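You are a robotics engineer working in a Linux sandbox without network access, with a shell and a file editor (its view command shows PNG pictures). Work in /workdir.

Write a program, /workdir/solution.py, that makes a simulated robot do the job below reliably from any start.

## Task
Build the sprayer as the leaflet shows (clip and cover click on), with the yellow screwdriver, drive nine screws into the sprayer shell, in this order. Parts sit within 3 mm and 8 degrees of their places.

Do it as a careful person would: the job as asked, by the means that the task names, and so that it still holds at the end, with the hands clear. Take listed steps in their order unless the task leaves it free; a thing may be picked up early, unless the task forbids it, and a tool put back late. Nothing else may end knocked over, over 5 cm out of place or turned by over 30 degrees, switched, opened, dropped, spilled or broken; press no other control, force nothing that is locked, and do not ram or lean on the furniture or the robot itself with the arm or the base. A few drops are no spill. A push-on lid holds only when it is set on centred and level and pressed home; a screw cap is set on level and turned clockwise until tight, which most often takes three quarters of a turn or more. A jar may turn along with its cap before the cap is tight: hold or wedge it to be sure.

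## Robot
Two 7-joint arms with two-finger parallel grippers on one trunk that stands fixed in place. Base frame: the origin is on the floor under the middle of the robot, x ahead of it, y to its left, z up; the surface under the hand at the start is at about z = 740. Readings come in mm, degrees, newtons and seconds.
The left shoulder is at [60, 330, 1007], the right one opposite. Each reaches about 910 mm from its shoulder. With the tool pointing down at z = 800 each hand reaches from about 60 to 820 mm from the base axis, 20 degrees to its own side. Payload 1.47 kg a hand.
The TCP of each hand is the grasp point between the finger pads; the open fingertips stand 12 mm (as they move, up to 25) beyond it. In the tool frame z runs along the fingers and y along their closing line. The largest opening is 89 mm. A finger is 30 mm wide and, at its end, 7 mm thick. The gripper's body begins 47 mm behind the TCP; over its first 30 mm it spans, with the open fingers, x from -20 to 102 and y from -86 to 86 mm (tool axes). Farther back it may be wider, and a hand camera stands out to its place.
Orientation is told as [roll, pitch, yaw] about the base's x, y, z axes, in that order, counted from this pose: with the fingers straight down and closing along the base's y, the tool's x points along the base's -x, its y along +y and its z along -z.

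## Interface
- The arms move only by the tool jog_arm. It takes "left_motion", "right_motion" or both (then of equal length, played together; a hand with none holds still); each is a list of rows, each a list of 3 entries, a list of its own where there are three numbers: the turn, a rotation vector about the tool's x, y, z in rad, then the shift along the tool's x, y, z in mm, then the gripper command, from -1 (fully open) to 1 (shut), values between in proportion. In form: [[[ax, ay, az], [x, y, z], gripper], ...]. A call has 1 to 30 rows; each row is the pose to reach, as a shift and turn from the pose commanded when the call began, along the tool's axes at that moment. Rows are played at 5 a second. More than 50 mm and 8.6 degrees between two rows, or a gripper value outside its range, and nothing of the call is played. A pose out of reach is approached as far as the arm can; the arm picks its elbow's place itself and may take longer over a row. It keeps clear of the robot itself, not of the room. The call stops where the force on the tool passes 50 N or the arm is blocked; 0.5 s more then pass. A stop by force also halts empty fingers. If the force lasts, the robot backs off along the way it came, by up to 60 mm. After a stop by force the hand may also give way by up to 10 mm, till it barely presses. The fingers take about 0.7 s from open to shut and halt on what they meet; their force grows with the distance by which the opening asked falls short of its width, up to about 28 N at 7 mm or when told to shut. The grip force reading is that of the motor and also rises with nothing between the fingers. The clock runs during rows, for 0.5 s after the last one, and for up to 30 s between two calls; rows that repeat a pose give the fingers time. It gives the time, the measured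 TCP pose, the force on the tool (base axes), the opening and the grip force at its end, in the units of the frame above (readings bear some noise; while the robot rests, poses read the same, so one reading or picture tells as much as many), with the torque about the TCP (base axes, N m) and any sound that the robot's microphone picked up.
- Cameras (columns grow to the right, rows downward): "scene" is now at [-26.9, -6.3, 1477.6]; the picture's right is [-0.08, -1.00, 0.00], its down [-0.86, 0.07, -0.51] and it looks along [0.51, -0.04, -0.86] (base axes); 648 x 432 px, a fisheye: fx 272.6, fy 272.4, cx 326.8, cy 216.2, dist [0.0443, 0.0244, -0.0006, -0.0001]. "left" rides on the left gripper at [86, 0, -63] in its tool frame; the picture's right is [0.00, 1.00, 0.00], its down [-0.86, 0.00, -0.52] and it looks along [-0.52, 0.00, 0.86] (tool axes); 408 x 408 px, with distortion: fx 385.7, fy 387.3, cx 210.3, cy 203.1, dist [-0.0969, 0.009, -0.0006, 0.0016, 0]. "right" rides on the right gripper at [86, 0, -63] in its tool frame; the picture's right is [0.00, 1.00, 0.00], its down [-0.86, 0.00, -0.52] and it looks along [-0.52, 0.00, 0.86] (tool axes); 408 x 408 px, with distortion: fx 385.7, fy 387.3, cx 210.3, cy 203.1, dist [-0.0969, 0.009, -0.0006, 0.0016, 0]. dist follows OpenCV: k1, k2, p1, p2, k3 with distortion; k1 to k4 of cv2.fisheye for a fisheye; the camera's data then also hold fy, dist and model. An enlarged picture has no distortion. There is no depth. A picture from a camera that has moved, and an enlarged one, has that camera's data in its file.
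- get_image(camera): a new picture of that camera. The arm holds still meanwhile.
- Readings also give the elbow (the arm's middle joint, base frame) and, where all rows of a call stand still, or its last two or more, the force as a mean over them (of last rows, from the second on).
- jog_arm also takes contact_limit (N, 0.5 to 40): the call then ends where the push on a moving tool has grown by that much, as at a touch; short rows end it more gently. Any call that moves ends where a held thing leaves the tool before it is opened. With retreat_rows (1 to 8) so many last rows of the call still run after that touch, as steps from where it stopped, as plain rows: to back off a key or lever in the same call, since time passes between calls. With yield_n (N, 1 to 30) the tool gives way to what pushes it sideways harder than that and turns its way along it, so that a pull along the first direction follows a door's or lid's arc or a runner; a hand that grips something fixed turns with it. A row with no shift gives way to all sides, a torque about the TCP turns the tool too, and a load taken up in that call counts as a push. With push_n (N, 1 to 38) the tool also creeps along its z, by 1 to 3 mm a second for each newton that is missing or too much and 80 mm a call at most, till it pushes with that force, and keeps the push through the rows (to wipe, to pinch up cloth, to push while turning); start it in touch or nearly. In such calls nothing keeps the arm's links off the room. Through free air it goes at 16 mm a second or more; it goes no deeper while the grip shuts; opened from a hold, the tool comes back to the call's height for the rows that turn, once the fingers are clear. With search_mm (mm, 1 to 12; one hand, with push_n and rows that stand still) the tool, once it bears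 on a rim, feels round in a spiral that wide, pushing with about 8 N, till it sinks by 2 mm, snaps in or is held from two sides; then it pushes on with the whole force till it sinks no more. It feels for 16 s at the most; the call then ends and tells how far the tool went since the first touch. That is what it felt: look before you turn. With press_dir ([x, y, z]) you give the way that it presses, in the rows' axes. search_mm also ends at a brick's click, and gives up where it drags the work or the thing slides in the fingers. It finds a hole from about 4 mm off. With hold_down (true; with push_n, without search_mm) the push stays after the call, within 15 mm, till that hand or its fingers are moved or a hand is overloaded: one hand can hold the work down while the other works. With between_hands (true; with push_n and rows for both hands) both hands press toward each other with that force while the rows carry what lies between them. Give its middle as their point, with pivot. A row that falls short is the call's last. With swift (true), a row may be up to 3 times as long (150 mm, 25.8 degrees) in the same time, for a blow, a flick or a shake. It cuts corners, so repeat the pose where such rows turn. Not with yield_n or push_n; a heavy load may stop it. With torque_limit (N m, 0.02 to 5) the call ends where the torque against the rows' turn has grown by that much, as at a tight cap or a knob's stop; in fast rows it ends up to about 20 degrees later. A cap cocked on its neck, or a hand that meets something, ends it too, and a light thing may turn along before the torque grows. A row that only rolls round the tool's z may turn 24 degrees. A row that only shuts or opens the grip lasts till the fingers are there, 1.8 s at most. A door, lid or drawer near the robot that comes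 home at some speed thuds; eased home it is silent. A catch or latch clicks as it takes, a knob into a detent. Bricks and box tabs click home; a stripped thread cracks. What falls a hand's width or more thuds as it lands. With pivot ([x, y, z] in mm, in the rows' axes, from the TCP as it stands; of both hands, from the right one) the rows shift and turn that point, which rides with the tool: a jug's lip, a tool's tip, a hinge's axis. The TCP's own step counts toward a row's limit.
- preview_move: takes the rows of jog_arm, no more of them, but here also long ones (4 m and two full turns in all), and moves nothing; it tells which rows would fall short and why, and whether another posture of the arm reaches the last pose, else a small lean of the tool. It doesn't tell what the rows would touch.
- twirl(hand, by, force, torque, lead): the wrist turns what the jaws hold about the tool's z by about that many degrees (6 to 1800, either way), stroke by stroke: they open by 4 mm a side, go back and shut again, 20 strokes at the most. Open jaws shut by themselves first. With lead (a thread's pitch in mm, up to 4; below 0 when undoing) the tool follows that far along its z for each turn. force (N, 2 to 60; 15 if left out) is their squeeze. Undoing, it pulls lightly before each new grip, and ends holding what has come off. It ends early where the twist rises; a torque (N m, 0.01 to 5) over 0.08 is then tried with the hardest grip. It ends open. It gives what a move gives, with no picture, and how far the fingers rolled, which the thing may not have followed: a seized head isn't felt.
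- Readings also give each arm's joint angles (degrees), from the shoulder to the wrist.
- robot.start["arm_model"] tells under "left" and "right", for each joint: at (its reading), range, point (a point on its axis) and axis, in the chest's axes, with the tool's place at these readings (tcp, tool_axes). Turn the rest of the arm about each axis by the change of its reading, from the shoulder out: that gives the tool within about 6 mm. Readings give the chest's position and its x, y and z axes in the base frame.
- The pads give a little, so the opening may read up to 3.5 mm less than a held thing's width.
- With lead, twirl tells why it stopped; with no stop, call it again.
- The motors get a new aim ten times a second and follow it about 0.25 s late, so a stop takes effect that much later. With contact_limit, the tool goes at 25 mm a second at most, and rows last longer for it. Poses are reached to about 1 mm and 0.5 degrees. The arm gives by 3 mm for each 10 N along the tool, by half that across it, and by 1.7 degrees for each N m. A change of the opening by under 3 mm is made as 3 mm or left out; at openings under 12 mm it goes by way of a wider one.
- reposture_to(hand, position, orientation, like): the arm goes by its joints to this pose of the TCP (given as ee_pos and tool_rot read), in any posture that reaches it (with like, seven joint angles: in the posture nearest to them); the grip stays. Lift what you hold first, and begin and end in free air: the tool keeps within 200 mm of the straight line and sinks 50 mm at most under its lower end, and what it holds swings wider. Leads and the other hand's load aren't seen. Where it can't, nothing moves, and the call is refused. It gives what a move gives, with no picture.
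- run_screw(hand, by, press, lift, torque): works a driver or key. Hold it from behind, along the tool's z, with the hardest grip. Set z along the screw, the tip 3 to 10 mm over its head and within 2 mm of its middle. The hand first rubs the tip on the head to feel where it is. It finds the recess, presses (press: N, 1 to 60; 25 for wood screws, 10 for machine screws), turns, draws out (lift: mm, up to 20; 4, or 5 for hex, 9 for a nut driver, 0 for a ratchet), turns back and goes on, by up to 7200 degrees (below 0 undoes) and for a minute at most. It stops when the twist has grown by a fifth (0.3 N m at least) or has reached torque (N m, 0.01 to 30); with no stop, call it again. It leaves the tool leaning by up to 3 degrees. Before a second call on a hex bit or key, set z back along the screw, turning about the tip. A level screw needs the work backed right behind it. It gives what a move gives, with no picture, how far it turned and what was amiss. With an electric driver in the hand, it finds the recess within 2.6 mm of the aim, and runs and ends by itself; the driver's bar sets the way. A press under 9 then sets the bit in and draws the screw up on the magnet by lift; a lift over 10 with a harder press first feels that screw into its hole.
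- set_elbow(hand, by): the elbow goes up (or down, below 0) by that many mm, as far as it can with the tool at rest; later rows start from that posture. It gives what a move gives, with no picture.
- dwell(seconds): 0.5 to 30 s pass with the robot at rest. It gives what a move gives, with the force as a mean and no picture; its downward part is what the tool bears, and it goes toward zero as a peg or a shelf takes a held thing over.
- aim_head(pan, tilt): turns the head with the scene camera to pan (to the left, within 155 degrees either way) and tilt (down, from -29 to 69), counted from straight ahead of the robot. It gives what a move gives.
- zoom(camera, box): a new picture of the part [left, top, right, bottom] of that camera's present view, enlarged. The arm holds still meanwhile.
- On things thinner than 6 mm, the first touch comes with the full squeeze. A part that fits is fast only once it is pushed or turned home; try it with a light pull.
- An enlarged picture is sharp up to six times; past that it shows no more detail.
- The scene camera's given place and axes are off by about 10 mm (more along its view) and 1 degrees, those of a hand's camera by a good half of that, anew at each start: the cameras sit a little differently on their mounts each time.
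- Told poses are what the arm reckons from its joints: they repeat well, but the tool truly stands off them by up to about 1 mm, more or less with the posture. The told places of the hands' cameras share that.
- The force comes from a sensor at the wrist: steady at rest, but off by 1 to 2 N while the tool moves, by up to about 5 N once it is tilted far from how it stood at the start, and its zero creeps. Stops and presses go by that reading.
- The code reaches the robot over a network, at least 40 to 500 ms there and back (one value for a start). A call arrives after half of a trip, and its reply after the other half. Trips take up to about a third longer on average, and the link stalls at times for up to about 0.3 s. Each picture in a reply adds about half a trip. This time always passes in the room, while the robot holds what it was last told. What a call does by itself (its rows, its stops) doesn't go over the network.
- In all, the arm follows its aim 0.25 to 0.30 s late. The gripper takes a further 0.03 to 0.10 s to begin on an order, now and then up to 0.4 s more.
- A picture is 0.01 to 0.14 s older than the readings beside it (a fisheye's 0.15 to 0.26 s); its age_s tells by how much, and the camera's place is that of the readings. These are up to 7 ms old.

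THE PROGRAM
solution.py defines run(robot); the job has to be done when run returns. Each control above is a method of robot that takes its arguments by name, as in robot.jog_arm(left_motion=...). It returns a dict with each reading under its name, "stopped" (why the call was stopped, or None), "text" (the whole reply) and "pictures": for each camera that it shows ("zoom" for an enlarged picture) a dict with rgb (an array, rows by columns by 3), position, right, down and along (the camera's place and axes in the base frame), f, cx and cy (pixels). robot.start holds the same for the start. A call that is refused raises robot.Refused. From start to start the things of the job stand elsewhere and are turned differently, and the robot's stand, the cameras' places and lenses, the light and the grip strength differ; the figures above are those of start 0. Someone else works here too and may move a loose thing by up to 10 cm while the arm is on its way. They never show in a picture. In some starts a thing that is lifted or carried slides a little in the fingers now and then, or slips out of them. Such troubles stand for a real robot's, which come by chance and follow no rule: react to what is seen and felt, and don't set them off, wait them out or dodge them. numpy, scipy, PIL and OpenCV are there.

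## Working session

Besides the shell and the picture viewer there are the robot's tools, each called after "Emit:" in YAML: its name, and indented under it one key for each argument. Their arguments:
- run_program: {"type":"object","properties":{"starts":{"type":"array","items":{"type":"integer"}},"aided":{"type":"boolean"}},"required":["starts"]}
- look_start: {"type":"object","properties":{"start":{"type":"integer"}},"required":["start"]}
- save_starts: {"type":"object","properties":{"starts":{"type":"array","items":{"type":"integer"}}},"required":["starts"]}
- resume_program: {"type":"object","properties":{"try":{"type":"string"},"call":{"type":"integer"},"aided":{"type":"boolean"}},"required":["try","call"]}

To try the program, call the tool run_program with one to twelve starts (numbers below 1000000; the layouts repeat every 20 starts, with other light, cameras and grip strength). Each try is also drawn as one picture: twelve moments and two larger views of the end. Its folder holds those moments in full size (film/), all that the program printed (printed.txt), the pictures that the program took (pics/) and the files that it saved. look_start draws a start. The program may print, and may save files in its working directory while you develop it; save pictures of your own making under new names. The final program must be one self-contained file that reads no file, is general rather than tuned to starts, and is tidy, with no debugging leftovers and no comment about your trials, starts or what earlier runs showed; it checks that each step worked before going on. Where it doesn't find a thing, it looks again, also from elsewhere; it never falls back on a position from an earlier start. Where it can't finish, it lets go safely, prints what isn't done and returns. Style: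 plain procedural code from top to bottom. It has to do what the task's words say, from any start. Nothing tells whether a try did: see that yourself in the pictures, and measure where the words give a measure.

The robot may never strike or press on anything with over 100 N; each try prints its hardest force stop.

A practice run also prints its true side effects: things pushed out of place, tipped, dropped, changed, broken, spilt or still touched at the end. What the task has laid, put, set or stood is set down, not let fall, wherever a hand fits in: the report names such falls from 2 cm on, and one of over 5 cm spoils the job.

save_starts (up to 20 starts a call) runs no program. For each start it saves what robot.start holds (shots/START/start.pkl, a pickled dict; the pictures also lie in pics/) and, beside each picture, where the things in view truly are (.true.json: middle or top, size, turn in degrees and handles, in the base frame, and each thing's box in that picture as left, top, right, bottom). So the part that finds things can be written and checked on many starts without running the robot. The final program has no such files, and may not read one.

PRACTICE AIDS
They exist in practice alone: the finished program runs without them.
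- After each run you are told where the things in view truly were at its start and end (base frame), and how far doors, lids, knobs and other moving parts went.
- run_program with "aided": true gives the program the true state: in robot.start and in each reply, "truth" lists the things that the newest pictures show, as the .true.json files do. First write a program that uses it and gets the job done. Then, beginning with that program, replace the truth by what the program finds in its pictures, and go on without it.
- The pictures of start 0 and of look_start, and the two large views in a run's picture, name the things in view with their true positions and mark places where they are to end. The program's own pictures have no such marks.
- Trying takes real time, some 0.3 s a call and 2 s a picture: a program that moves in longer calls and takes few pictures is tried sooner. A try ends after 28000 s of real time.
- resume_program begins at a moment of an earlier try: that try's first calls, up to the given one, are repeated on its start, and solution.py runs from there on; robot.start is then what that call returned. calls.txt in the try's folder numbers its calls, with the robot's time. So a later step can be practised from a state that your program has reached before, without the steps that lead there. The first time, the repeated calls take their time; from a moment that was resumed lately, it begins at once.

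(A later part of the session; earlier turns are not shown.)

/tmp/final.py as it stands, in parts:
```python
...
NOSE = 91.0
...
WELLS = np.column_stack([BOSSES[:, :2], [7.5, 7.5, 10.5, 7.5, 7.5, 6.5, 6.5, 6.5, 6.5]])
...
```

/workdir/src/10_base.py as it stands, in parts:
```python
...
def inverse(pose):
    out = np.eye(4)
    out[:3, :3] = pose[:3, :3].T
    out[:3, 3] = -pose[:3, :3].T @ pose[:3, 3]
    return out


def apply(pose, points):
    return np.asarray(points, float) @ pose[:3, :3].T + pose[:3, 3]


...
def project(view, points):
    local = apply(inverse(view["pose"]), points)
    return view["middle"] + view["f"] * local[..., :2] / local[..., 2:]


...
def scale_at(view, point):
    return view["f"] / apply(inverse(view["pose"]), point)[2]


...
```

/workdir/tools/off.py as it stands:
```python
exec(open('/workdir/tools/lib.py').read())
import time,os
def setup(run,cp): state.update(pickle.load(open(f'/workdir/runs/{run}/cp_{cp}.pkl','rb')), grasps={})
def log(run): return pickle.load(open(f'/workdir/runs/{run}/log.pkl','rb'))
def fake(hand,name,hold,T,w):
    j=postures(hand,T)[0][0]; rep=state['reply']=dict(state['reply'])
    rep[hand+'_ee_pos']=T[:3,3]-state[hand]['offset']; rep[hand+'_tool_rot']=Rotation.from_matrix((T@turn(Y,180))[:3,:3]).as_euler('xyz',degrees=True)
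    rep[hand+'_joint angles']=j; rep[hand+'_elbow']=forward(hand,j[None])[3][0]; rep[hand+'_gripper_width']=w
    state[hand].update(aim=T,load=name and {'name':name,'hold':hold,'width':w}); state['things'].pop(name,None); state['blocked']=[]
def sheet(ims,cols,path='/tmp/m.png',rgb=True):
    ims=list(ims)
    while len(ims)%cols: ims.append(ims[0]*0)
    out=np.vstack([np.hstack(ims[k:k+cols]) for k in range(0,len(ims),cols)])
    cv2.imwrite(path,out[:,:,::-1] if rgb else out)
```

```bash
cd /workdir && sed -n '/===== screws/,$p' runs/058_start413/out.txt | grep -v "screw at\|screw contrast" | cut -c1-210 | head -120
```

```text
===== screws 977.9 190.26
   tumbled 1.55 against 1.54
inspect driver right 1.54 [613.58, 0.73, 756.96] [-78.94, -0.08, -0.0] moved [1.32, 0.47] ground [0.04, 0.08] 
 plan driver right 0.08 110 [-23.04, 0.0, 11.33] [0.26, 0.0, -0.97] [613.58, 0.73, 757.0]
  hover 1.83 [0.44, 0.18, 0.0] 0.0
    home [-0.85, 0.32, -0.45] 0.31
   lower 5 False off [-0.25, -0.32, -0.75] F [1.0, -0.4, 0.2]
  width 33.5 34 27.7 [1.5, -1.0, 0.8]
  level True
   watch cost inf 0
   show [4.86, 4.87, 5.49, 5.55]
   watcher blocked True
   anchor left 2.45 [0.4, 1.72, -0.45]
   anchor left 2.84 [0.89, 0.79, 0.39]
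   watch cost 4.7 2
   fits [0.79, 0.33, 0.76, 0.76, 0.78, 0.14, 0.16, 0.13, 0.1, 0.12, 0.11, 0.16, 0.16, 0.18, 0.24, 0.38, 0.41, 0.77, 0.76, 0.76, 0.78, 0.75, 0.32, 0.25, 0.28, 0.26, 0.26, 0.2, 0.19, 0.18, 0.23, 0.25]
   fits [0.79, 0.5, 0.79, 0.79, 0.48, 0.14, 0.17, 0.17, 0.17, 0.17, 0.18, 0.21, 0.31, 0.32, 0.36, 0.4, 0.8, 0.79, 0.79, 0.79, 0.79, 0.36, 0.31, 0.3, 0.25, 0.27, 0.29, 0.27, 0.21, 0.22, 0.22, 0.23]
   watch driver 0.79 slid 2.77 [1.68, -2.01, 0.51] [0.68, -0.61, -0.34]  [401.99, -150.31, 928.26] [399.73, -152.2, 929.75]
   glance driver moved 6.72 share 0.96 None [-0.64, 0.47, -2.76] w 33.5
    home [-0.29, 0.39, 0.33] 0.23
   lower 4 True off [-0.51, 0.61, 11.27] F [0.7, -1.3, -0.6]
  well 6 0 depth 2.73
  pushed [-0.31, 0.71, -2.73] [-0.9, -0.4, 8.3]
   glance driver moved 18.29 share 0.82 0.96 [3.15, 0.5, -0.66] w 33.5
   anchor left 2.39 [0.99, 0.37, 0.37]
   anchor left 2.39 [1.51, 1.17, 0.99]
   watch cost 7.8 2
   fits [0.19, 0.3, 0.37, 0.83, 0.82, 0.05, 0.05, 0.05, 0.06, 0.07, 0.08, 0.07, 0.08, 0.08, 0.19, 0.18, 0.27, 0.46, 0.47, 0.32, 0.16, 0.12, 0.08, 0.07, 0.06, 0.05, 0.07, 0.05, 0.04, 0.06, 0.06, 0.06]
   fits [0.82, 0.52, 0.81, 0.81, 0.55, 0.05, 0.05, 0.04, 0.05, 0.09, 0.08, 0.09, 0.09, 0.1, 0.13, 0.23, 0.73, 0.82, 0.81, 0.82, 0.82, 0.21, 0.14, 0.05, 0.07, 0.07, 0.06, 0.07, 0.06, 0.07, 0.07, 0.06]
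   watch driver 0.83 slid 8.62 [7.84, 2.91, -1.77] [-0.16, -0.6, 0.77]  [372.27, -138.52, 903.35] [368.81, -140.91, 911.37]
   glance driver moved 8.71 share 0.9 0.82 [-0.29, -1.44, -0.54] w 33.5
    home [-0.59, 0.24, 0.12] 0.1
   lower 4 True off [0.59, -0.24, 6.78] F [0.8, -1.4, -3.6]
  well 8 0 depth 7.22
  pushed [0.59, 0.36, -7.82] [-0.8, -1.1, 9.0]
   glance driver moved 9.7 share 0.89 0.9 [-4.24, -0.06, 0.04] w 33.5
   anchor left 2.36 [0.86, 0.06, 0.56]
   anchor left 2.21 [1.51, 1.17, 0.99]
   watch cost 8.15 2
   fits [0.85, 0.84, 0.85, 0.59, 0.56, 0.08, 0.09, 0.1, 0.1, 0.11, 0.09, 0.1, 0.11, 0.12, 0.13, 0.36, 0.5, 0.84, 0.84, 0.84, 0.5, 0.17, 0.14, 0.12, 0.09, 0.06, 0.05, 0.07, 0.09, 0.07, 0.07, 0.08]
   fits [0.83, 0.49, 0.83, 0.83, 0.6, 0.06, 0.08, 0.05, 0.08, 0.05, 0.09, 0.08, 0.09, 0.12, 0.11, 0.24, 0.74, 0.83, 0.82, 0.83, 0.84, 0.31, 0.17, 0.11, 0.07, 0.06, 0.08, 0.05, 0.09, 0.07, 0.06, 0.08]
   watch driver 0.85 slid 4.33 [-4.19, -0.4, 0.95] [-0.05, 0.42, -0.31]  [371.6, -68.64, 902.87] [372.15, -67.67, 898.56]
   glance driver moved 5.81 share 0.89 0.89 [-0.02, -0.63, -0.52] w 33.5
    home [-0.19, 0.07, 0.02] 0.25
   lower 4 True off [0.49, 0.33, 6.28] F [0.0, -1.5, -0.8]
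  well 7 0 depth 7.72
  pushed [0.69, 0.83, -7.92] [-1.5, -1.3, 8.7]
   glance driver moved 0.68 share 0.9 0.89 [0.02, -0.12, 0.23] w 33.5
    home [-0.29, 0.16, -0.1] 0.33
   lower 4 True off [-0.31, -0.26, 13.8] F [0.2, -1.5, -0.7]
  well 5 0 depth 0.2
   watch cost inf 0
   show [4.63, 5.12, 5.25, 5.32]
   watcher blocked True
   anchor left 2.41 [-0.53, 0.98, 0.61]
   anchor left 2.6 [1.25, 1.48, 1.23]
   watch cost 4.7 2
   fits [0.8, 0.53, 0.8, 0.79, 0.49, 0.11, 0.14, 0.13, 0.11, 0.18, 0.2, 0.19, 0.29, 0.32, 0.36, 0.4, 0.8, 0.79, 0.79, 0.77, 0.77, 0.4, 0.29, 0.31, 0.28, 0.28, 0.26, 0.27, 0.26, 0.24, 0.22, 0.24]
   fits [0.79, 0.5, 0.79, 0.79, 0.47, 0.14, 0.12, 0.13, 0.17, 0.19, 0.18, 0.17, 0.3, 0.33, 0.39, 0.41, 0.79, 0.79, 0.79, 0.78, 0.79, 0.37, 0.25, 0.4, 0.25, 0.28, 0.28, 0.26, 0.2, 0.22, 0.2, 0.23]
   watch driver 0.8 slid 0.79 [0.24, 0.27, -0.88] [-0.67, -1.11, -1.57]  [402.58, -151.21, 928.29] [401.21, -153.39, 928.69]
   glance driver moved 2.66 share 0.95 0.9 [-0.4, -0.45, -1.38] w 33.5
    home [-0.2, -0.0, 0.36] 0.17
   lower 4 True off [0.5, -0.5, 6.44] F [1.0, -1.2, -1.0]
  well 5 1 depth 7.56
  pushed [0.7, -0.1, -7.66] [-0.9, -1.0, 9.1]
   glance driver moved 3.05 share 0.9 0.95 [0.16, 0.74, 0.64] w 33.5
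   watch cost inf 0
   show [4.57, 5.0, 5.35, 5.36]
   anchor left 3.61 [-0.4, -0.14, 0.62]
   anchor left 3.18 [0.48, 1.51, 1.46]
   watch cost 5.07 2
   fits [0.81, 0.42, 0.81, 0.81, 0.49, 0.08, 0.06, 0.08, 0.07, 0.09, 0.09, 0.08, 0.08, 0.09, 0.12, 0.25, 0.76, 0.81, 0.81, 0.81, 0.81, 0.18, 0.21, 0.18, 0.15, 0.12, 0.09, 0.09, 0.08, 0.08, 0.06, 0.05]
   fits [0.6, 0.44, 0.8, 0.8, 0.42, 0.08, 0.06, 0.06, 0.08, 0.1, 0.09, 0.07, 0.09, 0.15, 0.18, 0.24, 0.79, 0.8, 0.8, 0.8, 0.81, 0.16, 0.21, 0.19, 0.14, 0.13, 0.08, 0.09, 0.08, 0.06, 0.06, 0.05]
   watch driver 0.81 slid 0.57 [0.44, 0.08, 0.51] [0.12, 0.68, 0.44]  [402.36, -30.57, 928.81] [401.74, -31.28, 929.1]
   glance driver moved 2.66 share 0.86 0.9 [-0.41, 0.4, -1.77] w 33.5
    home [0.28, -0.06, -0.46] 0.37
   lower 4 True off [0.02, -0.04, 6.56] F [0.7, -1.3, -0.7]
  well 1 0 depth 7.44
  pushed [0.12, 0.56, -8.14] [-0.3, -1.0, 8.9]
   glance driver moved 4.21 share 0.88 0.86 [0.73, -0.48, 0.96] w 33.5
   watch cost inf 0
   show [4.93, 5.33, 5.57, 5.59]
   anchor left 2.97 [0.21, 0.62, 1.18]
   anchor left 3.0 [0.26, 1.55, 1.45]
   watch cost 5.07 2
   fits [0.78, 0.42, 0.78, 0.78, 0.42, 0.07, 0.07, 0.06, 0.06, 0.06, 0.08, 0.06, 0.07, 0.09, 0.14, 0.27, 0.59, 0.78, 0.78, 0.78, 0.73, 0.24, 0.17, 0.17, 0.15, 0.13, 0.15, 0.1, 0.06, 0.05, 0.05, 0.06]
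   fits [0.56, 0.43, 0.77, 0.78, 0.37, 0.07, 0.06, 0.08, 0.05, 0.07, 0.1, 0.06, 0.1, 0.12, 0.21, 0.29, 0.72, 0.78, 0.78, 0.78, 0.71, 0.18, 0.17, 0.16, 0.14, 0.12, 0.11, 0.09, 0.06, 0.04, 0.05, 0.05]
   watch driver 0.78 slid 0.69 [-0.07, 0.59, 0.39] [0.06, 0.42, 0.09]  [402.61, -31.52, 929.21] [402.17, -32.21, 929.05]
   glance driver moved 2.16 share 0.85 0.88 [-0.26, -0.41, -1.06] w 33.5
    home [-0.07, -0.25, -0.37] 0.22
   lower 4 True off [0.67, 0.05, 5.87] F [0.6, -1.4, -0.2]
  well 0 0 depth 8.13
  pushed [1.07, 0.75, -9.23] [0.2, -1.2, 9.9]
short 6.15 0.55 0 3
   glance driver moved 1.11 share 0.91 0.85 [0.58, 0.11, 0.57] w 33.5
    home [-0.06, 0.33, -0.2] 0.34
   lower 4 True off [-0.94, 0.07, 7.6] F [1.1, -1.2, -1.7]
  well 2 0 depth 6.4
  pushed [0.16, 0.67, -7.4] [0.5, -1.2, 9.0]
   glance driver moved 0.69 share 0.9 0.91 [-0.08, -0.08, 0.26] w 33.5
    home [0.1, -0.26, 0.69] 0.03
   lower 4 True off [0.7, -0.14, 12.31] F [0.3, -1.2, -0.6]
  well 3 0 depth 1.69
   watch cost inf 0
   show [5.23, 5.52, 5.77, 5.8]
   anchor left 2.44 [-1.76, 1.15, 0.3]
   anchor left 2.77 [0.38, 0.78, 0.61]
   anchor left 2.63 [-1.11, 0.74, 0.15]
   watch cost 4.71 3
   fits [0.71, 0.44, 0.71, 0.71, 0.4, 0.17, 0.17, 0.17, 0.18, 0.17, 0.16, 0.23, 0.27, 0.3, 0.38, 0.72, 0.72, 0.72, 0.72, 0.72, 0.7, 0.29, 0.32, 0.33, 0.26, 0.27, 0.26, 0.25, 0.19, 0.17, 0.19, 0.22]
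   fits [0.71, 0.44, 0.71, 0.71, 0.41, 0.13, 0.19, 0.2, 0.2, 0.19, 0.18, 0.26, 0.23, 0.25, 0.66, 0.71, 0.71, 0.71, 0.71, 0.71, 0.71, 0.35, 0.31, 0.33, 0.28, 0.27, 0.25, 0.26, 0.2, 0.18, 0.19, 0.23]
   watch driver 0.72 slid 1.36 [-0.43, -0.87, -1.08] [-0.55, -1.07, -0.41]  [403.21, -150.15, 929.56] [402.36, -151.73, 929.4]
   glance driver moved 3.32 share 0.95 0.9 [-0.38, -0.36, -1.1] w 33.5
    home [0.17, 0.01, 0.41] 0.16
   lower 4 True off [0.33, -0.11, 8.89] F [-0.1, -0.9, -2.5]
  well 3 1 depth 5.11
  pushed [1.03, -0.01, -6.31] [-0.7, -0.4, 8.6]
   glance driver moved 4.05 share 0.88 0.95 [-1.85, 0.91, 1.12] w 33.5
   watch cost inf 0
   show [4.86, 5.32, 5.42, 5.89]
```

```bash
cd /workdir && sed -n '/===== screws/,$p' runs/058_start453/out.txt | grep -v "screw at\|screw contrast" | cut -c1-210 | head -70; sed -n 215,420p src/70_steps.py
```

```text
===== screws 818.4 115.35
   tumbled 1.6 against 1.57
inspect driver right 1.57 [614.79, 2.12, 756.88] [-79.28, -0.25, 0.0] moved [1.37, 0.15] ground [0.12, 0.25] 
 plan driver right 0.08 120 [-23.04, 0.0, 11.33] [0.26, 0.0, -0.97] [614.79, 2.12, 757.0]
  hover 1.73 [-0.19, -0.13, 0.0] 0.0
    home [0.27, 0.33, 0.47] 0.12
   lower 5 False off [-0.27, 0.07, 0.13] F [1.3, -0.8, -0.1]
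  width 33.6 34 28.1 [0.6, -0.8, 0.2]
  level True
   anchor left 3.99 [-0.65, 0.37, 0.0]
   anchor left 5.01 [0.14, 0.12, -0.17]
   watch cost 8.98 2
   fits [0.67, 0.49, 0.68, 0.74, 0.51, 0.08, 0.08, 0.11, 0.1, 0.11, 0.14, 0.14, 0.15, 0.12, 0.07, 0.13, 0.71, 0.75, 0.67, 0.68, 0.65, 0.28, 0.08, 0.06, 0.05, 0.03, 0.02, 0.03, 0.03, 0.03, 0.03, 0.03]
   fits [0.7, 0.49, 0.77, 0.76, 0.5, 0.07, 0.07, 0.09, 0.08, 0.1, 0.1, 0.12, 0.13, 0.11, 0.1, 0.14, 0.67, 0.77, 0.74, 0.75, 0.7, 0.24, 0.09, 0.06, 0.04, 0.03, 0.04, 0.03, 0.03, 0.02, 0.01, 0.03]
   watch driver 0.75 slid 0.73 [0.66, 0.22, -0.22] [-1.01, 0.12, -0.84]  [474.47, -140.19, 903.31] [475.64, -139.27, 903.99]
   glance driver moved 3.27 share 0.85 None [0.01, 0.26, 0.51] w 33.6
    home [-0.25, 0.41, 0.51] 0.22
   lower 4 True off [0.35, -0.41, 7.29] F [0.8, -0.7, -3.0]
  well 6 0 depth 6.71
  pushed [0.25, -0.21, -7.01] [-1.0, -0.8, 9.0]
   glance driver moved 0.29 share 0.86 0.85 [-0.11, -0.03, 0.26] w 33.6
    home [-0.26, -0.0, 0.11] 0.06
   lower 4 True off [-0.24, 0.4, 5.99] F [0.5, -0.6, 0.5]
  well 8 0 depth 8.01
  pushed [-0.14, 0.9, -8.21] [-0.8, -0.5, 10.3]
   glance driver moved 0.33 share 0.88 0.86 [0.09, -0.17, -0.11] w 33.6
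    home [0.13, 0.2, 0.2] 0.06
   lower 4 True off [0.17, 0.1, 6.2] F [0.5, -0.8, 0.3]
  well 7 0 depth 7.8
  pushed [0.37, 0.6, -8.0] [-0.7, -1.0, 9.1]
   glance driver moved 0.9 share 0.86 0.88 [0.25, 0.33, -0.18] w 33.6
    home [0.23, 0.51, 0.89] 0.06
   lower 4 True off [0.07, 0.19, 6.11] F [0.6, -0.6, 0.0]
  well 5 0 depth 7.89
  pushed [-0.13, 0.89, -8.09] [-1.7, -0.8, 9.8]
   glance driver moved 1.08 share 0.88 0.86 [-0.29, -0.38, 0.35] w 33.6
    home [-0.23, 0.67, 1.0] 0.2
   lower 4 True off [0.13, 0.03, 6.3] F [0.8, -0.4, -0.2]
  well 1 0 depth 7.7
  pushed [0.43, 0.53, -8.0] [-1.6, -0.5, 10.8]
   glance driver moved 0.71 share 0.85 0.88 [0.28, 0.16, -0.5] w 33.6
    home [-0.43, 0.3, 0.5] 0.26
   lower 4 True off [-0.07, -0.6, 6.4] F [0.3, -0.5, -0.5]
  well 0 0 depth 7.6
  pushed [0.63, -0.1, -9.0] [-0.5, -0.8, 9.0]
   glance driver moved 1.13 share 0.87 0.85 [-0.05, 0.22, 0.9] w 33.6
    home [0.05, -0.11, 0.2] 0.35
   lower 4 True off [0.25, 0.61, 7.3] F [0.2, -0.7, 0.0]
  well 2 0 depth 6.7
  pushed [0.55, 0.91, -7.4] [-0.3, -0.5, 8.7]
   glance driver moved 0.89 share 0.89 0.87 [-0.1, -0.08, -0.49] w 33.6
    home [-0.21, -0.0, 0.69] 0.25
   lower 4 True off [1.21, -0.5, 11.91] F [0.3, -0.5, -1.1]
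  well 3 0 depth 2.09
   watch cost inf 0
   show [5.17, 5.2, 5.55, 5.81]
   watcher blocked True
   anchor left 3.57 [-1.04, 0.09, 0.17]
   watcher blocked True
   anchor left 4.55 [-1.48, 0.23, 0.0]
   watch cost 4.83 2
   fits [0.47, 0.56, 0.83, 0.83, 0.36, 0.15, 0.18, 0.17, 0.17, 0.12, 0.14, 0.12, 0.14, 0.2, 0.4, 0.83, 0.83, 0.83, 0.83, 0.83, 0.48, 0.28, 0.25, 0.24, 0.22, 0.09, 0.11, 0.12, 0.09, 0.11, 0.1, 0.09]
   fits [0.83, 0.56, 0.83, 0.83, 0.49, 0.15, 0.16, 0.15, 0.17, 0.15, 0.14, 0.14, 0.12, 0.13, 0.36, 0.43, 0.83, 0.83, 0.83, 0.83, 0.83, 0.34, 0.25, 0.25, 0.23, 0.19, 0.1, 0.12, 0.11, 0.1, 0.13, 0.09]
   watch driver 0.83 slid 1.76 [-0.48, -0.2, -1.86] [-0.06, -0.62, -0.09]  [403.57, -148.74, 929.63] [404.5, -149.1, 929.64]
   glance driver moved 4.41 share 0.89 0.89 [0.3, 0.7, 0.89] w 33.6
    home [-0.22, 0.68, 0.08] 0.17
   lower 4 True off [-0.08, -0.08, 12.12] F [0.5, -0.6, 0.2]
  well 3 1 depth 1.88
   glance driver moved 1.29 share 0.9 0.89 [0.24, -0.11, 0.26] w 33.6
    home [-0.13, 0.38, 0.08] 0.12
    width = state[hand]["load"]["width"]
    return reading(hand, "gripper_width") > width - min(4, 0.6 * width)


def check_grip(hand):
    if not holds_on(hand):
        raise Trouble(f"the {state[hand]['load']['name']} has slipped out of the fingers")


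def held_as(hand, name, pose):
    """The hold on a thing that lay at the pose, once the pads have centred it and laid themselves flat on it."""
    hold = inverse(pose) @ tool(hand)
    axis = max((axis for axis, _ in GRIPS[name]), key=lambda axis: abs(axis @ hold[:3, 1]))
    middle = np.array(HANDLES[name][1]) if name in HANDLES else np.zeros(3)
    tips = apply(hold, [0, 0, 20])
    hold = shift(tips) @ swing(hold[:3, 1], axis * np.sign(axis @ hold[:3, 1])) @ shift(-tips) @ hold
    return shift(axis * (axis @ (middle - tips))) @ hold


def glance(hand):
    """Fits the load in the hand's own camera. Returns by how many mm it has moved there since the last glance."""
    load = state[hand]["load"]
    if load["name"] in MARKS:
        return 0
    shape, before = SHAPES[load["name"]], load.get("seen", inverse(load["hold"]))
    view, = close_views(hand, load["name"], tool(hand) @ before)
    fitted, share = refine(shape, tool(hand) @ before, [view], np.array([1, 5, 1, 2, 0.5, 2]), axes=tool(hand))
    pixels = [project(view, apply(pose, corners_of(shape))) for pose in (tool(hand) @ before, fitted)]
    moved = np.linalg.norm(pixels[1] - pixels[0], axis=1).max() / scale_at(view, fitted[:3, 3])
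    say("   glance", load["name"], "moved", moved, "share", share, load.get("share"), (inverse(tool(hand)) @ fitted)[:3, 3] - before[:3, 3], "w", reading(hand, "gripper_width"))
    view["fit"], view["hold"] = fitted, load["hold"]
    lost_sight = share < load.get("share", 0.85) - 0.25
    load.update(seen=inverse(tool(hand)) @ fitted, share=share)
    return np.inf if lost_sight else moved


def arm_balls(pose, elbow):
    """Balls about a gripper, its camera and its forearm, as rows of middle and radius."""
    middles = np.vstack([apply(pose, [[0, 0, 0], [0, 0, -60], [90, 0, -80], [0, 0, -130], [0, 0, -210]]),
                         np.linspace(apply(pose, [0, 0, -290]), elbow, 5)])
    return np.column_stack([middles, [50, 75, 35, 65, 60] + [65] * 5])


def watch_points(name):
    """The points of a thing that show best how it is held, and how wide a picture of them should be."""
    if name == "driver":
        return np.outer([NOSE, 80, 70, 60], X), 150
    return MARKS.get(name, corners_of(SHAPES[name])), span(name) * 1.25 + 30


def watch_places(hand, held, elbow):
    """The other hand's viewpoints on the load of a hand that is at the pose held, with costs for what is in the way."""
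    watcher, name, pose = other(hand), state[hand]["load"]["name"], held @ inverse(state[hand]["load"]["hold"])
    points, field = apply(pose, watch_points(name)[0]), watch_points(name)[1]
    poses, sights, costs = viewpoints(watcher, points.mean(0), max(230, 1.2 * field), (0, -12, -24, -36))
    corners = apply(pose, corners_of(SHAPES[name]))
    busy = np.vstack([arm_balls(held, elbow), np.column_stack([corners, np.full(len(corners), 15)])])
    hiders = gripper_at(held, reading(hand, "gripper_width")) + [(SHAPES[name], pose)] * (name == "driver")
    own_elbow = np.array(state["arm_model"][watcher]["point"][0]) + state["chest"] + [60, 0, 280]
    for k in np.nonzero(np.isfinite(costs))[0]:
        balls = np.vstack([arm_balls(blend(poses[k], parking(watcher), share), own_elbow) for share in (0, 0.15, 0.3, 0.5)])
        apart = (np.linalg.norm(balls[:, None, :3] - busy[:, :3], axis=2) - balls[:, 3:] - busy[:, 3]).min()
        hidden = np.mean(cast(hiders, sights[k, :3, 3], points - sights[k, :3, 3])[0] < 0.985) if apart > 20 else 1
        costs[k] += np.inf if hidden > 0.8 else ramp(apart, 70, 20) + 4 * hidden
    return poses, sights, costs


def show_poses(hand):
    """Poses about the nest, the best first, at which the other hand's camera gets at a hand's load."""
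    middle, nest = load_pose(hand)[:3, 3], state["things"]["nest"][:3, 3]
    poses = np.array([shift(nest[0] + x, nest[1] + y, middle[2] + 25) @ turn(Z, yaw) @ shift(-middle) @ state[hand]["aim"]
                      for x in (-50, 30, 110) for y in (-120, 0, 120) for yaw in range(-120, 121, 30)])
    joints, ease = postures(hand, poses)
    elbows, options = forward(hand, joints)[3], []
    for k in np.nonzero((ease > 0.2) & (room_for(hand, poses) > 10))[0]:
        cost = best_pair(other(hand), *watch_places(hand, poses[k], elbows[k]))[0] + sum(gap(poses[k], state[hand]["aim"])) / 200 - ease[k]
        options += [(-cost, poses[k])] if np.isfinite(cost) else []
    say("   show", np.array([-c for c, _ in ranked(options)[:4]]))
    return [pose for _, pose in ranked(options)[:8] if way_to(hand, pose) is not None]


def watch_views(hand):
    """Pictures of a hand's load from two sides, by the other hand; none where that can't get near."""
    watcher, name, pose = other(hand), state[hand]["load"]["name"], load_pose(hand)
    points, field = watch_points(name)
    poses, sights, costs = watch_places(hand, tool(hand), reading(hand, "elbow"))
    set_opening(watcher, 89)
    views = {}
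    for _ in range(12):
        cost, pair = best_pair(watcher, poses, sights, costs)
        waiting = [k for k in pair if k not in views]
        if not np.isfinite(cost) or not waiting:
            break
        way = clear_way_to(watcher, poses[waiting[0]])
        if way is None or play(watcher, way):
            say("   watcher blocked", way is None)
            costs[waiting[0]] = np.inf
        else:
            middle = apply(pose, points.mean(0))
            views[waiting[0]] = anchored(close_views(watcher, name, pose) if name in MARKS else [keep(look(watcher, middle, field), "watch")])
        park(watcher)
    say("   watch cost", cost, len(views))
    return sum(views.values(), [])


def fit_load(hand, views):
    """The share of a load's outline that the views bear out, and its pose, which may have slid and turned between the pads."""
    name, best = state[hand]["load"]["name"], (-1, load_pose(hand))
    count = 3 if name in MARKS else span(name) // 14
    slides = [shift(0, 0, 4)] + [shift(x, 0, 0) for x in (-9, -4, 4, 9)]
    slides += [turn(Y, k * 360 / span(name)) for k in np.arange(-count, count + 1)]
    pads = tool(hand) @ shift(0, 0, 15)
    while True:
        fits = []
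        for start in [pads @ slide @ inverse(pads) @ best[1] for slide in slides]:
            if name in MARKS:
                merit, pose = settle(name, start, views, (4, 2, 0.05, 0.05, 4, 4))
                fits.append((0.6 * merit, pose))
            else:
                fits.append(refine(SHAPES[name], start, views, np.array([2, 12, 2, 5, 1.5, 5]), axes=pads)[::-1])
        say("   fits", np.array([s for s, _ in fits]))
        found = max(fits, key=lambda pair: pair[0] - 0.003 * sum(gap(pair[1], load_pose(hand))))
        if found[0] < best[0] + 0.06:
            return best
        best = found


def measure_hold(hand):
    """Lets the other hand's camera measure how the load is held, and corrects the hold. Returns by how many mm."""
    load = state[hand]["load"]
    name, views = load["name"], watch_views(hand)
    for pose in [] if views else show_poses(hand)[:3]:
        travel(hand, pose)
        views = watch_views(hand)
        if views:
            break
    check_grip(hand)
    pose, points = load_pose(hand), watch_points(name)[0]
    if name not in HANDLES:
        views += anchored(close_views(hand, name, pose))
    keep({"views": views, "pose": pose, "load": dict(load), "tool": tool(hand), "things": dict(state["things"])}, "measure")
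    share, fitted = fit_load(hand, views)
    slid = np.linalg.norm(apply(fitted, points) - apply(pose, points), axis=1).mean()
    say("   watch", name, share, "slid", slid, (apply(fitted, points[0] * (name == "driver")) - apply(pose, points[0] * (name == "driver"))) @ tool(hand)[:3, :3], np.degrees(rotation_vector(inverse(tool(hand)) @ fitted @ load["hold"])), truth_of(name), pose[:3, 3], fitted[:3, 3])
    trust = np.interp(slid, [0.8, 2], [0.5, 1]) * (share > (0.5 if name == "driver" else 0.6))
    hold = inverse(blend(pose, fitted, trust)) @ tool(hand)
    load.update(hold=hold, seen=inverse(hold), sure=True)
    glance(hand)
    return trust * slid


# ---------------------------------------------------------------- picking and placing

def lower(hand, goal, limit, step=5):
    """Lets the hand down towards a goal until something pushes back. Returns how far above the goal it stays."""
    stop = move(hand, goal, step=step, contact_limit=limit)
    say("   lower", limit, bool(stop), "off", tool(hand)[:3, 3] - goal[:3, 3], "F", reading(hand, "wrist_force"))
    return tool(hand)[2, 3] - goal[2, 3]


def lift(hand, by):
    if move(hand, raised(state[hand]["aim"], by), step=15) not in (None, "fell short"):
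        raise Trouble(f"the {hand} hand was stopped as it rose")


def pick(name, carry):
    hand, hold, pose = carry["hand"], carry["hold"], state["things"][name]
    park(other(hand))
    set_opening(hand, opened(carry["width"], 3.5))
    travel(hand, raised(pose @ hold, 90 if name in MARKS else 40))
    merit, seen = settle(name, pose, close_views(hand, name, pose), (0.01, 0.01, 1, 2, 2, 0.01))
    seen = shift(seen[:3, 3] - pose[:3, 3]) @ pose
    say("  hover", merit, seen[:3, 3] - pose[:3, 3], gap(seen, pose)[1])
    if merit < 0.35 or gap(seen, pose)[0] > 2.5:
        raise Trouble(f"the {name} has moved")
    home_in(hand, raised(seen @ hold, 20))
    extra = 4 * (name in SLABS and carry["width"] > 5)
    high = lower(hand, raised(seen @ hold, -extra), 5) - extra
    if high > 1.7:
        state["blocked"].append(seen @ hold)
    if high > (1.7 if name in state["cradled"] else 4):
        raise Trouble(f"the fingers met something beside the {name}")
    width = set_opening(hand, 0)
    say("  width", width, carry["width"], reading(hand, "grip_force"), reading(hand, "wrist_force"))
    if not carry["width"] - min(2.5, 0.6 * carry["width"]) < width < carry["width"] + 1.5:
        raise Trouble(f"the fingers missed the {name}")
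    state[hand]["load"] = {"name": name, "hold": held_as(hand, name, seen), "width": carry["width"], "from": seen,
                           "sag": carry.get("sag", 0)}
    state[hand]["load"]["sure"] = name not in HANDLES and glance(hand) < 1.8 and high < 1.7
    del state["things"][name]
    state["cradled"].discard(name)
    state["heard"] = ""
    lift(hand, 25)


def release(hand):
    load = state[hand]["load"]
    state["things"][load["name"]] = load_pose(hand)
    state[hand]["load"] = None
    set_opening(hand, opened(load["width"], 2.5))
    lift(hand, 40)


def aims(hand, hover, tolerance):
    """Yields where to aim, try by try, with a load that has to find its way in: first along the barrel, then all round.
```

```bash
cd /workdir && sed -n 420,445p src/70_steps.py; for s in 413 453; do echo == $s; sed -n '/===== screws/,$p' runs/058_start$s/out.txt | grep -E "  well|pushed|TROUBLE|via|plan|level|watch driver|blocked|short|reposture|lower" | cut -c1-150 | sed -n '/well 3 0/,$p' | grep -v "lower 4" | head -60; done; sed -n '/===== screws/,$p' runs/058_start453/out.txt | grep "screw at"
```

```text
    Each time the load is first brought to the hover pose. Its hold is measured where it may have slid, and after some misses.
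    """
    angles = np.radians(heading(state["things"]["nest"][:3, 0]) + np.array([180, 0, 60, 240, 120, 300]))
    ring = list(np.column_stack([np.cos(angles), np.sin(angles), np.zeros(6)]))
    offsets = np.array([0 * X, 0 * X] + ring + [0 * X] + [2 * way for way in ring])
    load, misses = state[hand]["load"], 0
    for _ in range(20):
        travel(hand, hover @ load["hold"])
        check_grip(hand)
        if misses in (1, 8) or not load["sure"] or glance(hand) > tolerance:
            if measure_hold(hand) > 2:
                misses = min(misses, 1)
            travel(hand, hover @ load["hold"])
        yield offsets[misses % len(offsets)]
        misses += 1


def clicked():
    """Whether a catch has been heard to take since the last pick, and has not come undone again."""
    return state["heard"].rfind("snap") > state["heard"].rfind("pop")


def wriggle(hand, goal):
    """Sways the hand under a light push for as long as that lets it sink towards a goal. Returns how far above it stays."""
    high, gain = tool(hand)[2, 3] - goal[2, 3], np.inf
== 413
  well 3 0 depth 1.69
   watch driver 0.72 slid 1.36 [-0.43, -0.87, -1.08] [-0.55, -1.07, -0.41]  [403.21, -150.15, 929.56] [402.36, -151.73, 929.4]
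  well 3 1 depth 5.11
  pushed [1.03, -0.01, -6.31] [-0.7, -0.4, 8.6]
   watch driver 0.73 slid 1.1 [-0.83, -0.83, -0.22] [-1.06, -0.43, 0.56]  [401.86, -150.22, 929.56] [401.52, -150.51, 928.81]
  well 4 0 depth 7.3
  pushed [0.23, 0.72, -7.7] [-0.5, -0.8, 7.5]
  level True
   watch driver 0.78 slid 1.51 [0.27, 0.88, -0.9] [0.28, 0.33, 0.78]  [402.15, -270.57, 822.41] [401.87, -272.8, 823.71]
   lower 3.5 True off [0.34, -0.09, 9.23] F [1.4, -0.2, -1.8]
 plan driver right 0.07 110 [-23.04, 0.0, 11.33] [0.26, 0.0, -0.97] [613.58, 0.73, 757.0]
   lower 5 False off [0.16, -0.23, -0.25] F [1.1, -0.4, 0.4]
  level True
   watch driver 0.77 slid 2.68 [2.48, -0.53, -0.4] [-0.42, -0.75, -1.03]  [403.03, -150.23, 928.42] [401.22, -152.24, 930.9]
  well 6 0 depth -2.36
   watcher blocked True
   watch driver 0.83 slid 2.28 [-1.78, -0.86, 1.29] [0.17, 0.21, 0.65]  [402.33, -149.89, 928.89] [401.89, -149.65, 926.86]
  well 6 1 depth -0.15
   watch driver 0.81 slid 0.39 [-0.27, 0.28, 0.14] [-0.22, -0.08, -0.09]  [402.2, -150.95, 928.69] [402.02, -150.88, 928.4]
  well 6 2 depth 7.38
  pushed [0.22, 1.06, -7.48] [-1.1, -0.8, 10.3]
  level True
reposture left [8.1, 11.2, 46.6, 126.3, 42.1, 26.7, 97.2] [37.8, 8.44, 15.66, 125.31, 50.8, 30.63, 91.67] [348.85, -142.41, 911.95]
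   watch driver 0.81 slid 2.71 [0.4, 1.71, -1.73] [-0.55, 0.45, 1.05]  [401.78, -270.22, 822.18] [401.53, -273.43, 824.44]
TROUBLE the right hand was stopped on its way 1825.7 
reposture right [82.9, -31.5, -72.2, 142.7, -1.6, 35.7, -68.2] [-0.89, -8.72, 9.18, 139.67, 43.86, 47.38, -101.65] [466.64, -182.43, 918.53]
== 453
  well 3 0 depth 2.09
   watcher blocked True
   watcher blocked True
   watch driver 0.83 slid 1.76 [-0.48, -0.2, -1.86] [-0.06, -0.62, -0.09]  [403.57, -148.74, 929.63] [404.5, -149.1, 929.64]
  well 3 1 depth 1.88
  well 3 2 depth 1.88
  well 3 3 depth 1.78
  well 3 4 depth 2.08
  well 3 5 depth 1.78
  well 3 6 depth 2.08
  well 3 7 depth 1.88
   watcher blocked True
   watcher blocked True
   watch driver 0.82 slid 0.25 [-0.17, 0.07, 0.04] [0.18, 0.07, 0.36]  [403.55, -149.25, 929.32] [403.66, -148.56, 929.14]
  well 3 8 depth 1.67
   watcher blocked True
   watcher blocked True
   watch driver 0.85 slid 0.35 [-0.29, -0.02, 0.17] [-0.47, -0.08, -0.06]  [403.38, -149.24, 929.79] [403.17, -149.54, 929.47]
  well 3 9 depth 2.03
   watcher blocked True
   watcher blocked True
   watch driver 0.85 slid 0.29 [-0.18, 0.22, -0.14] [-0.32, 0.01, -0.06]  [403.58, -149.07, 929.52] [403.77, -149.06, 929.38]
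  well 3 10 depth 1.9
  well 3 11 depth 5.2
  pushed [2.21, 0.38, -18.8] [8.0, -0.3, -0.1]
   watch driver 0.76 slid 12.61 [-9.25, -3.31, 8.19] [0.28, 0.93, 1.02]  [493.81, -246.86, 904.9] [497.39, -249.48, 893.88]
  well 4 0 depth 7.43
  pushed [0.15, 0.55, -7.83] [-0.8, -1.2, 10.3]
  level True
   watch driver 0.81 slid 1.1 [0.55, 0.68, -0.66] [-0.5, -0.12, 0.26]  [402.16, -269.49, 822.3] [402.56, -270.53, 822.61]
   lower 3.5 True off [0.64, 0.08, 9.68] F [0.7, -0.6, -1.8]
 plan driver right 0.08 120 [-23.04, 0.0, 11.33] [0.26, 0.0, -0.97] [614.79, 2.12, 757.0]
   lower 5 False off [-0.0, 0.31, -0.47] F [1.2, -0.9, -0.3]
  level True
   watcher blocked True
   watcher blocked True
   watch driver 0.8 slid 1.38 [-0.35, 0.74, -1.38] [-0.16, -0.64, -0.56]  [403.3, -148.74, 929.93] [403.71, -148.93, 929.94]
  well 3 0 depth 7.06
  pushed [0.18, 0.29, -8.16] [-0.9, -0.4, 9.2]
  level True
   lower 3.5 True off [-0.08, 0.31, 10.01] F [1.1, -1.0, -2.2]
  screw at right [0.28, 0.41, 0.0] -1.0
  screw at right [0.27, 0.78, 0.0] -1.0
  screw at right [0.68, 0.77, 0.0] -1.0
  screw at right [0.62, 0.02, 0.0] -1.0
  screw at right [0.72, 0.11, 0.0] -1.0
  screw at right [0.97, -0.29, 0.0] -1.0
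  screw at right [0.43, -0.45, 0.0] -1.0
  screw at right [-0.62, -0.26, 0.0] -1.0
  screw at right [-0.54, 0.03, 0.0] -1.0
  screw at right [-0.89, 0.2, 0.0] -1.0
  screw at right [-0.62, 0.69, 0.0] -1.0
  screw at right [-0.16, 0.9, 0.0] -1.0
  screw at right [-0.46, 0.48, 0.0] -1.0
  screw at right [-0.42, 0.32, 0.0] -1.0
  screw at right [-0.37, -0.19, 0.0] -1.0
  screw at right [-0.85, -0.06, 0.0] -1.0
  screw at right [-1.36, -0.11, 0.0] -1.0
  screw at right [-1.42, -0.12, 0.0] -1.0
  screw at right [-0.07, 0.01, 0.0] -1.0
  screw at right [0.32, -0.04, 0.0] -1.0
  screw at right [0.07, 0.03, 0.0] -1.0
  screw at right [-0.23, -0.24, 0.0] -1.0
  screw at right [-0.01, -0.1, 0.0] -1.0
  screw at right [0.02, -0.42, 0.0] -1.0
  screw at right [-0.03, -0.41, 0.0] -1.0
  screw at right [-0.01, -0.07, 0.0] -1.0
  screw at right [0.25, 0.12, 0.0] -1.0
```

```bash
cd /workdir && python - <<'E'
import glob,re,numpy as np,collections
tries=collections.defaultdict(list)
for f in sorted(glob.glob('runs/0[345]*_start*/out.txt')):
    cur={}
    for l in open(f):
        m=re.match(r'  well (\d) (\d+) depth (\S+)',l)
        if m:
            w,a,d=int(m[1]),int(m[2]),float(m[3])
            if 2.5<d<12: tries[w].append((a,d,f.split('/')[1]))
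for w in sorted(tries):
    a=np.array([t[0] for t in tries[w]]); d=np.array([t[1] for t in tries[w]])
    print(w,len(a),'retries',np.bincount(a).tolist(),'depth',np.percentile(d,[0,10,50,90,100]).round(1).tolist(),[t[2] for t in tries[w] if t[0]>2])
E
```

```text
0 73 retries [71, 2] depth [2.9, 7.4, 7.6, 7.9, 8.2] []
1 71 retries [70, 1] depth [7.0, 7.5, 7.6, 7.8, 8.1] []
2 71 retries [70, 1] depth [6.0, 6.4, 6.8, 7.4, 8.0] []
3 73 retries [67, 4, 1, 0, 0, 0, 0, 0, 0, 0, 0, 1] depth [2.5, 6.7, 7.0, 7.4, 8.0] ['058_start453']
4 71 retries [70, 1] depth [4.7, 6.5, 6.9, 7.3, 11.5] []
5 72 retries [70, 1, 0, 1] depth [6.0, 7.4, 7.7, 7.9, 8.2] ['036_start17']
6 73 retries [70, 2, 1] depth [2.7, 6.8, 7.6, 8.0, 9.9] []
7 73 retries [72, 1] depth [6.3, 7.6, 7.8, 8.0, 9.7] []
8 73 retries [68, 4, 1] depth [6.2, 7.7, 7.9, 8.1, 8.9] []
```

```bash
cd /workdir && python - <<'E'
import glob,re,numpy as np,collections
n=0
for f in sorted(glob.glob('runs/0[2345]*_start*/out.txt')):
    seq=[]; 
    for l in open(f):
        m=re.match(r'  well (\d) (\d+) depth (\S+)',l)
        if m:
            if int(m[2])==0: seq=[]
            seq.append(float(m[3])); w=int(m[1])
        if l.startswith('   watch driver') and seq: seq.append('m'+l.split()[4])
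        if l.startswith('  pushed') and seq:
            p=eval(l[l.index('['):l.index(']')+1]); n+=1
            if len(seq)>1 or seq[0]<5.8 or not 6<-p[2]<10: print(f.split('/')[1],'well',w,seq,'->',p)
            seq=[]
print(n)
E
```

```text
028_start4 well 1 [5.03, 'm2.77', 7.08] -> [-0.06, -0.38, -7.38]
028_start6 well 6 [-0.76, 'm1.02', -0.7, 7.7] -> [-0.13, 0.24, -7.8]
028_start7 well 6 [-0.39, 'm0.96', -0.4, 6.9] -> [0.38, 0.16, -7.0]
035_start11 well 3 [2.46, 'm2.11', 1.82, 3.92] -> [0.79, -0.34, -7.82]
035_start12 well 6 [9.92] -> [0.35, -0.3, -10.02]
035_start12 well 1 [2.0, 'm1.04', 7.67] -> [0.63, 0.38, -8.17]
035_start12 well 3 [-0.5, 'm1.84', 6.45] -> [1.0, -0.22, -7.65]
036_start10 well 6 [2.95] -> [0.37, 0.86, -3.05]
036_start15 well 6 [13.59] -> [0.05, 0.67, -29.49]
036_start15 well 7 [9.7] -> [0.61, 1.08, -10.3]
036_start15 well 1 [13.1] -> [1.54, 3.23, -13.3]
036_start17 well 7 [0.4, 'm2.1', 6.33] -> [0.5, 0.49, -6.43]
036_start17 well 5 [0.3, 'm1.51', -0.73, -1.03, 6.67] -> [0.18, 0.32, -6.87]
036_start19 well 6 [-0.46, 'm1.01', 6.5] -> [0.37, 0.26, -6.5]
036_start19 well 8 [-0.86, 'm1.44', 6.19] -> [0.3, 1.12, -6.49]
037_start33 well 8 [0.71, 'm1.54', 8.92] -> [0.11, 0.48, -9.12]
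038_start44 well 8 [0.91, 'm1.39', 7.46] -> [0.12, -0.12, -7.66]
038_start51 well 6 [0.35, 'm2.65', 7.36] -> [0.1, -0.26, -7.46]
039_start57 well 3 [2.39, 'm1.76', 6.94] -> [0.55, 0.57, -7.94]
039_start62 well 4 [-1.7, 'm1.34', 7.15] -> [0.33, 0.53, -7.35]
041_start67 well 2 [-0.3, 'm1.94', 7.52] -> [1.05, -0.51, -8.32]
041_start67 well 3 [1.9, 'm1.36', 7.02] -> [1.12, 0.1, -8.22]
041_start77 well 3 [2.51] -> [1.49, -0.1, -4.11]
041_start77 well 4 [11.5] -> [0.69, 0.49, -11.7]
041_start79 well 0 [4.13] -> [1.46, 0.06, -5.63]
052_start242 well 3 [2.99] -> [1.43, 0.76, -8.49]
052_start248 well 0 [-0.79, 'm1.32', 4.85] -> [0.61, 0.8, -5.35]
053_start168 well 0 [-1.5, 'm4.7', 2.89] -> [0.93, 0.62, -4.79]
053_start168 well 4 [4.7] -> [0.6, -0.69, -5.1]
056_start412 well 8 [0.4, 'm1.97', 7.72] -> [0.24, 0.38, -7.82]
056_start413 well 8 [0.49, 'm1.44', 0.11, 7.91] -> [0.12, 0.42, -8.11]
058_start413 well 6 [2.73] -> [-0.31, 0.71, -2.73]
058_start413 well 5 [0.2, 'm0.79', 7.56] -> [0.7, -0.1, -7.66]
058_start413 well 3 [1.69, 'm1.36', 5.11] -> [1.03, -0.01, -6.31]
058_start413 well 6 [-2.36, 'm2.28', -0.15, 'm0.39', 7.38] -> [0.22, 1.06, -7.48]
058_start453 well 3 [2.09, 'm1.76', 1.88, 1.88, 1.78, 2.08, 1.78, 2.08, 1.88, 'm0.25', 1.67, 'm0.35', 2.03, 'm0.29', 1.9, 5.2] -> [2.21, 0.38, -18.8]
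741
```

```bash
cd /workdir && cat > /tmp/w1.py <<'E'
exec(open('/workdir/tools/off.py').read())
run='058_start453'
setup(run,'screws'); L=log(run)
cover=L[-1]['state']['things']['cover']
ims=[]
for i,v in enumerate(L):
    if v.get('tag')=='driver' and 'hold' in v:
        T=v['hands'][v['camera']][0]; P=T@inverse(v['hold']); tip=apply(P,[NOSE,0,0])
        W=apply(cover,WELLS); d=np.linalg.norm((W-tip)[:,:2],axis=1); w=d.argmin()
        if d[w]<4:
            c=project(v,W[w]+[0,0,7]); k=5; s=25
            M=np.array([[k,0,125-k*c[0]],[0,k,125-k*c[1]]],float)
            im=cv2.warpAffine(v['rgb'],M,(250,250),flags=cv2.INTER_CUBIC)
            for p,col in((tip,(255,0,0)),(W[w],(0,255,0))):
                q=(project(v,p)*k+M[:,2]).astype(int); cv2.drawMarker(im,tuple(map(int,q)),col,0,12,1)
            cv2.putText(im,f'{i} w{w} {scale_at(v,tip)*k:.1f}px/mm',(2,14),0,0.5,(255,255,0),1); ims.append(im)
            print(i,w,(tip-W[w]).round(1),v['pose'][:3,0].round(2),v['pose'][:3,2].round(2))
ims=ims[:10]+ims[-8:]
sheet(ims,6)
E
python /tmp/w1.py | tail -14
```

```text
240 1 [ 0.3 -0.5 14.7] [-0.86 -0.5   0.  ] [ 0.34 -0.59 -0.73]
241 0 [ 1.3 -0.5 13.9] [-0.87 -0.5  -0.  ] [ 0.35 -0.6  -0.72]
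242 2 [ 0.2 -0.1 13.6] [-0.86 -0.51  0.  ] [ 0.35 -0.59 -0.73]
243 3 [ 0.7  0.1 14. ] [-0.86 -0.51 -0.  ] [ 0.35 -0.59 -0.73]
250 3 [ 0.4 -0.5 14.7] [-0.86 -0.5  -0.  ] [ 0.35 -0.6  -0.72]
251 3 [ 1.1 -0.3 14.8] [-0.87 -0.5  -0.  ] [ 0.35 -0.6  -0.72]
252 3 [ 1.1 -0.2 14.9] [-0.87 -0.5  -0.  ] [ 0.35 -0.6  -0.72]
253 3 [ 0.6 -0.4 15.3] [-0.87 -0.5  -0.  ] [ 0.35 -0.6  -0.72]
254 3 [ 0.8  0.3 14.3] [-0.86 -0.5  -0.01] [ 0.35 -0.6  -0.72]
255 3 [ 1.  -0.3 15.3] [-0.86 -0.5  -0.  ] [ 0.35 -0.6  -0.72]
262 3 [ 0.9  0.  14.6] [-0.86 -0.5  -0.  ] [ 0.35 -0.6  -0.72]
269 3 [ 0.8 -0.9 14.5] [-0.86 -0.51  0.  ] [ 0.35 -0.6  -0.72]
276 3 [ 1.   0.6 15.2] [-0.86 -0.51 -0.  ] [ 0.35 -0.6  -0.72]
277 4 [ 0.5  0.6 15.9] [-0.86 -0.51 -0.  ] [ 0.35 -0.59 -0.72]
```

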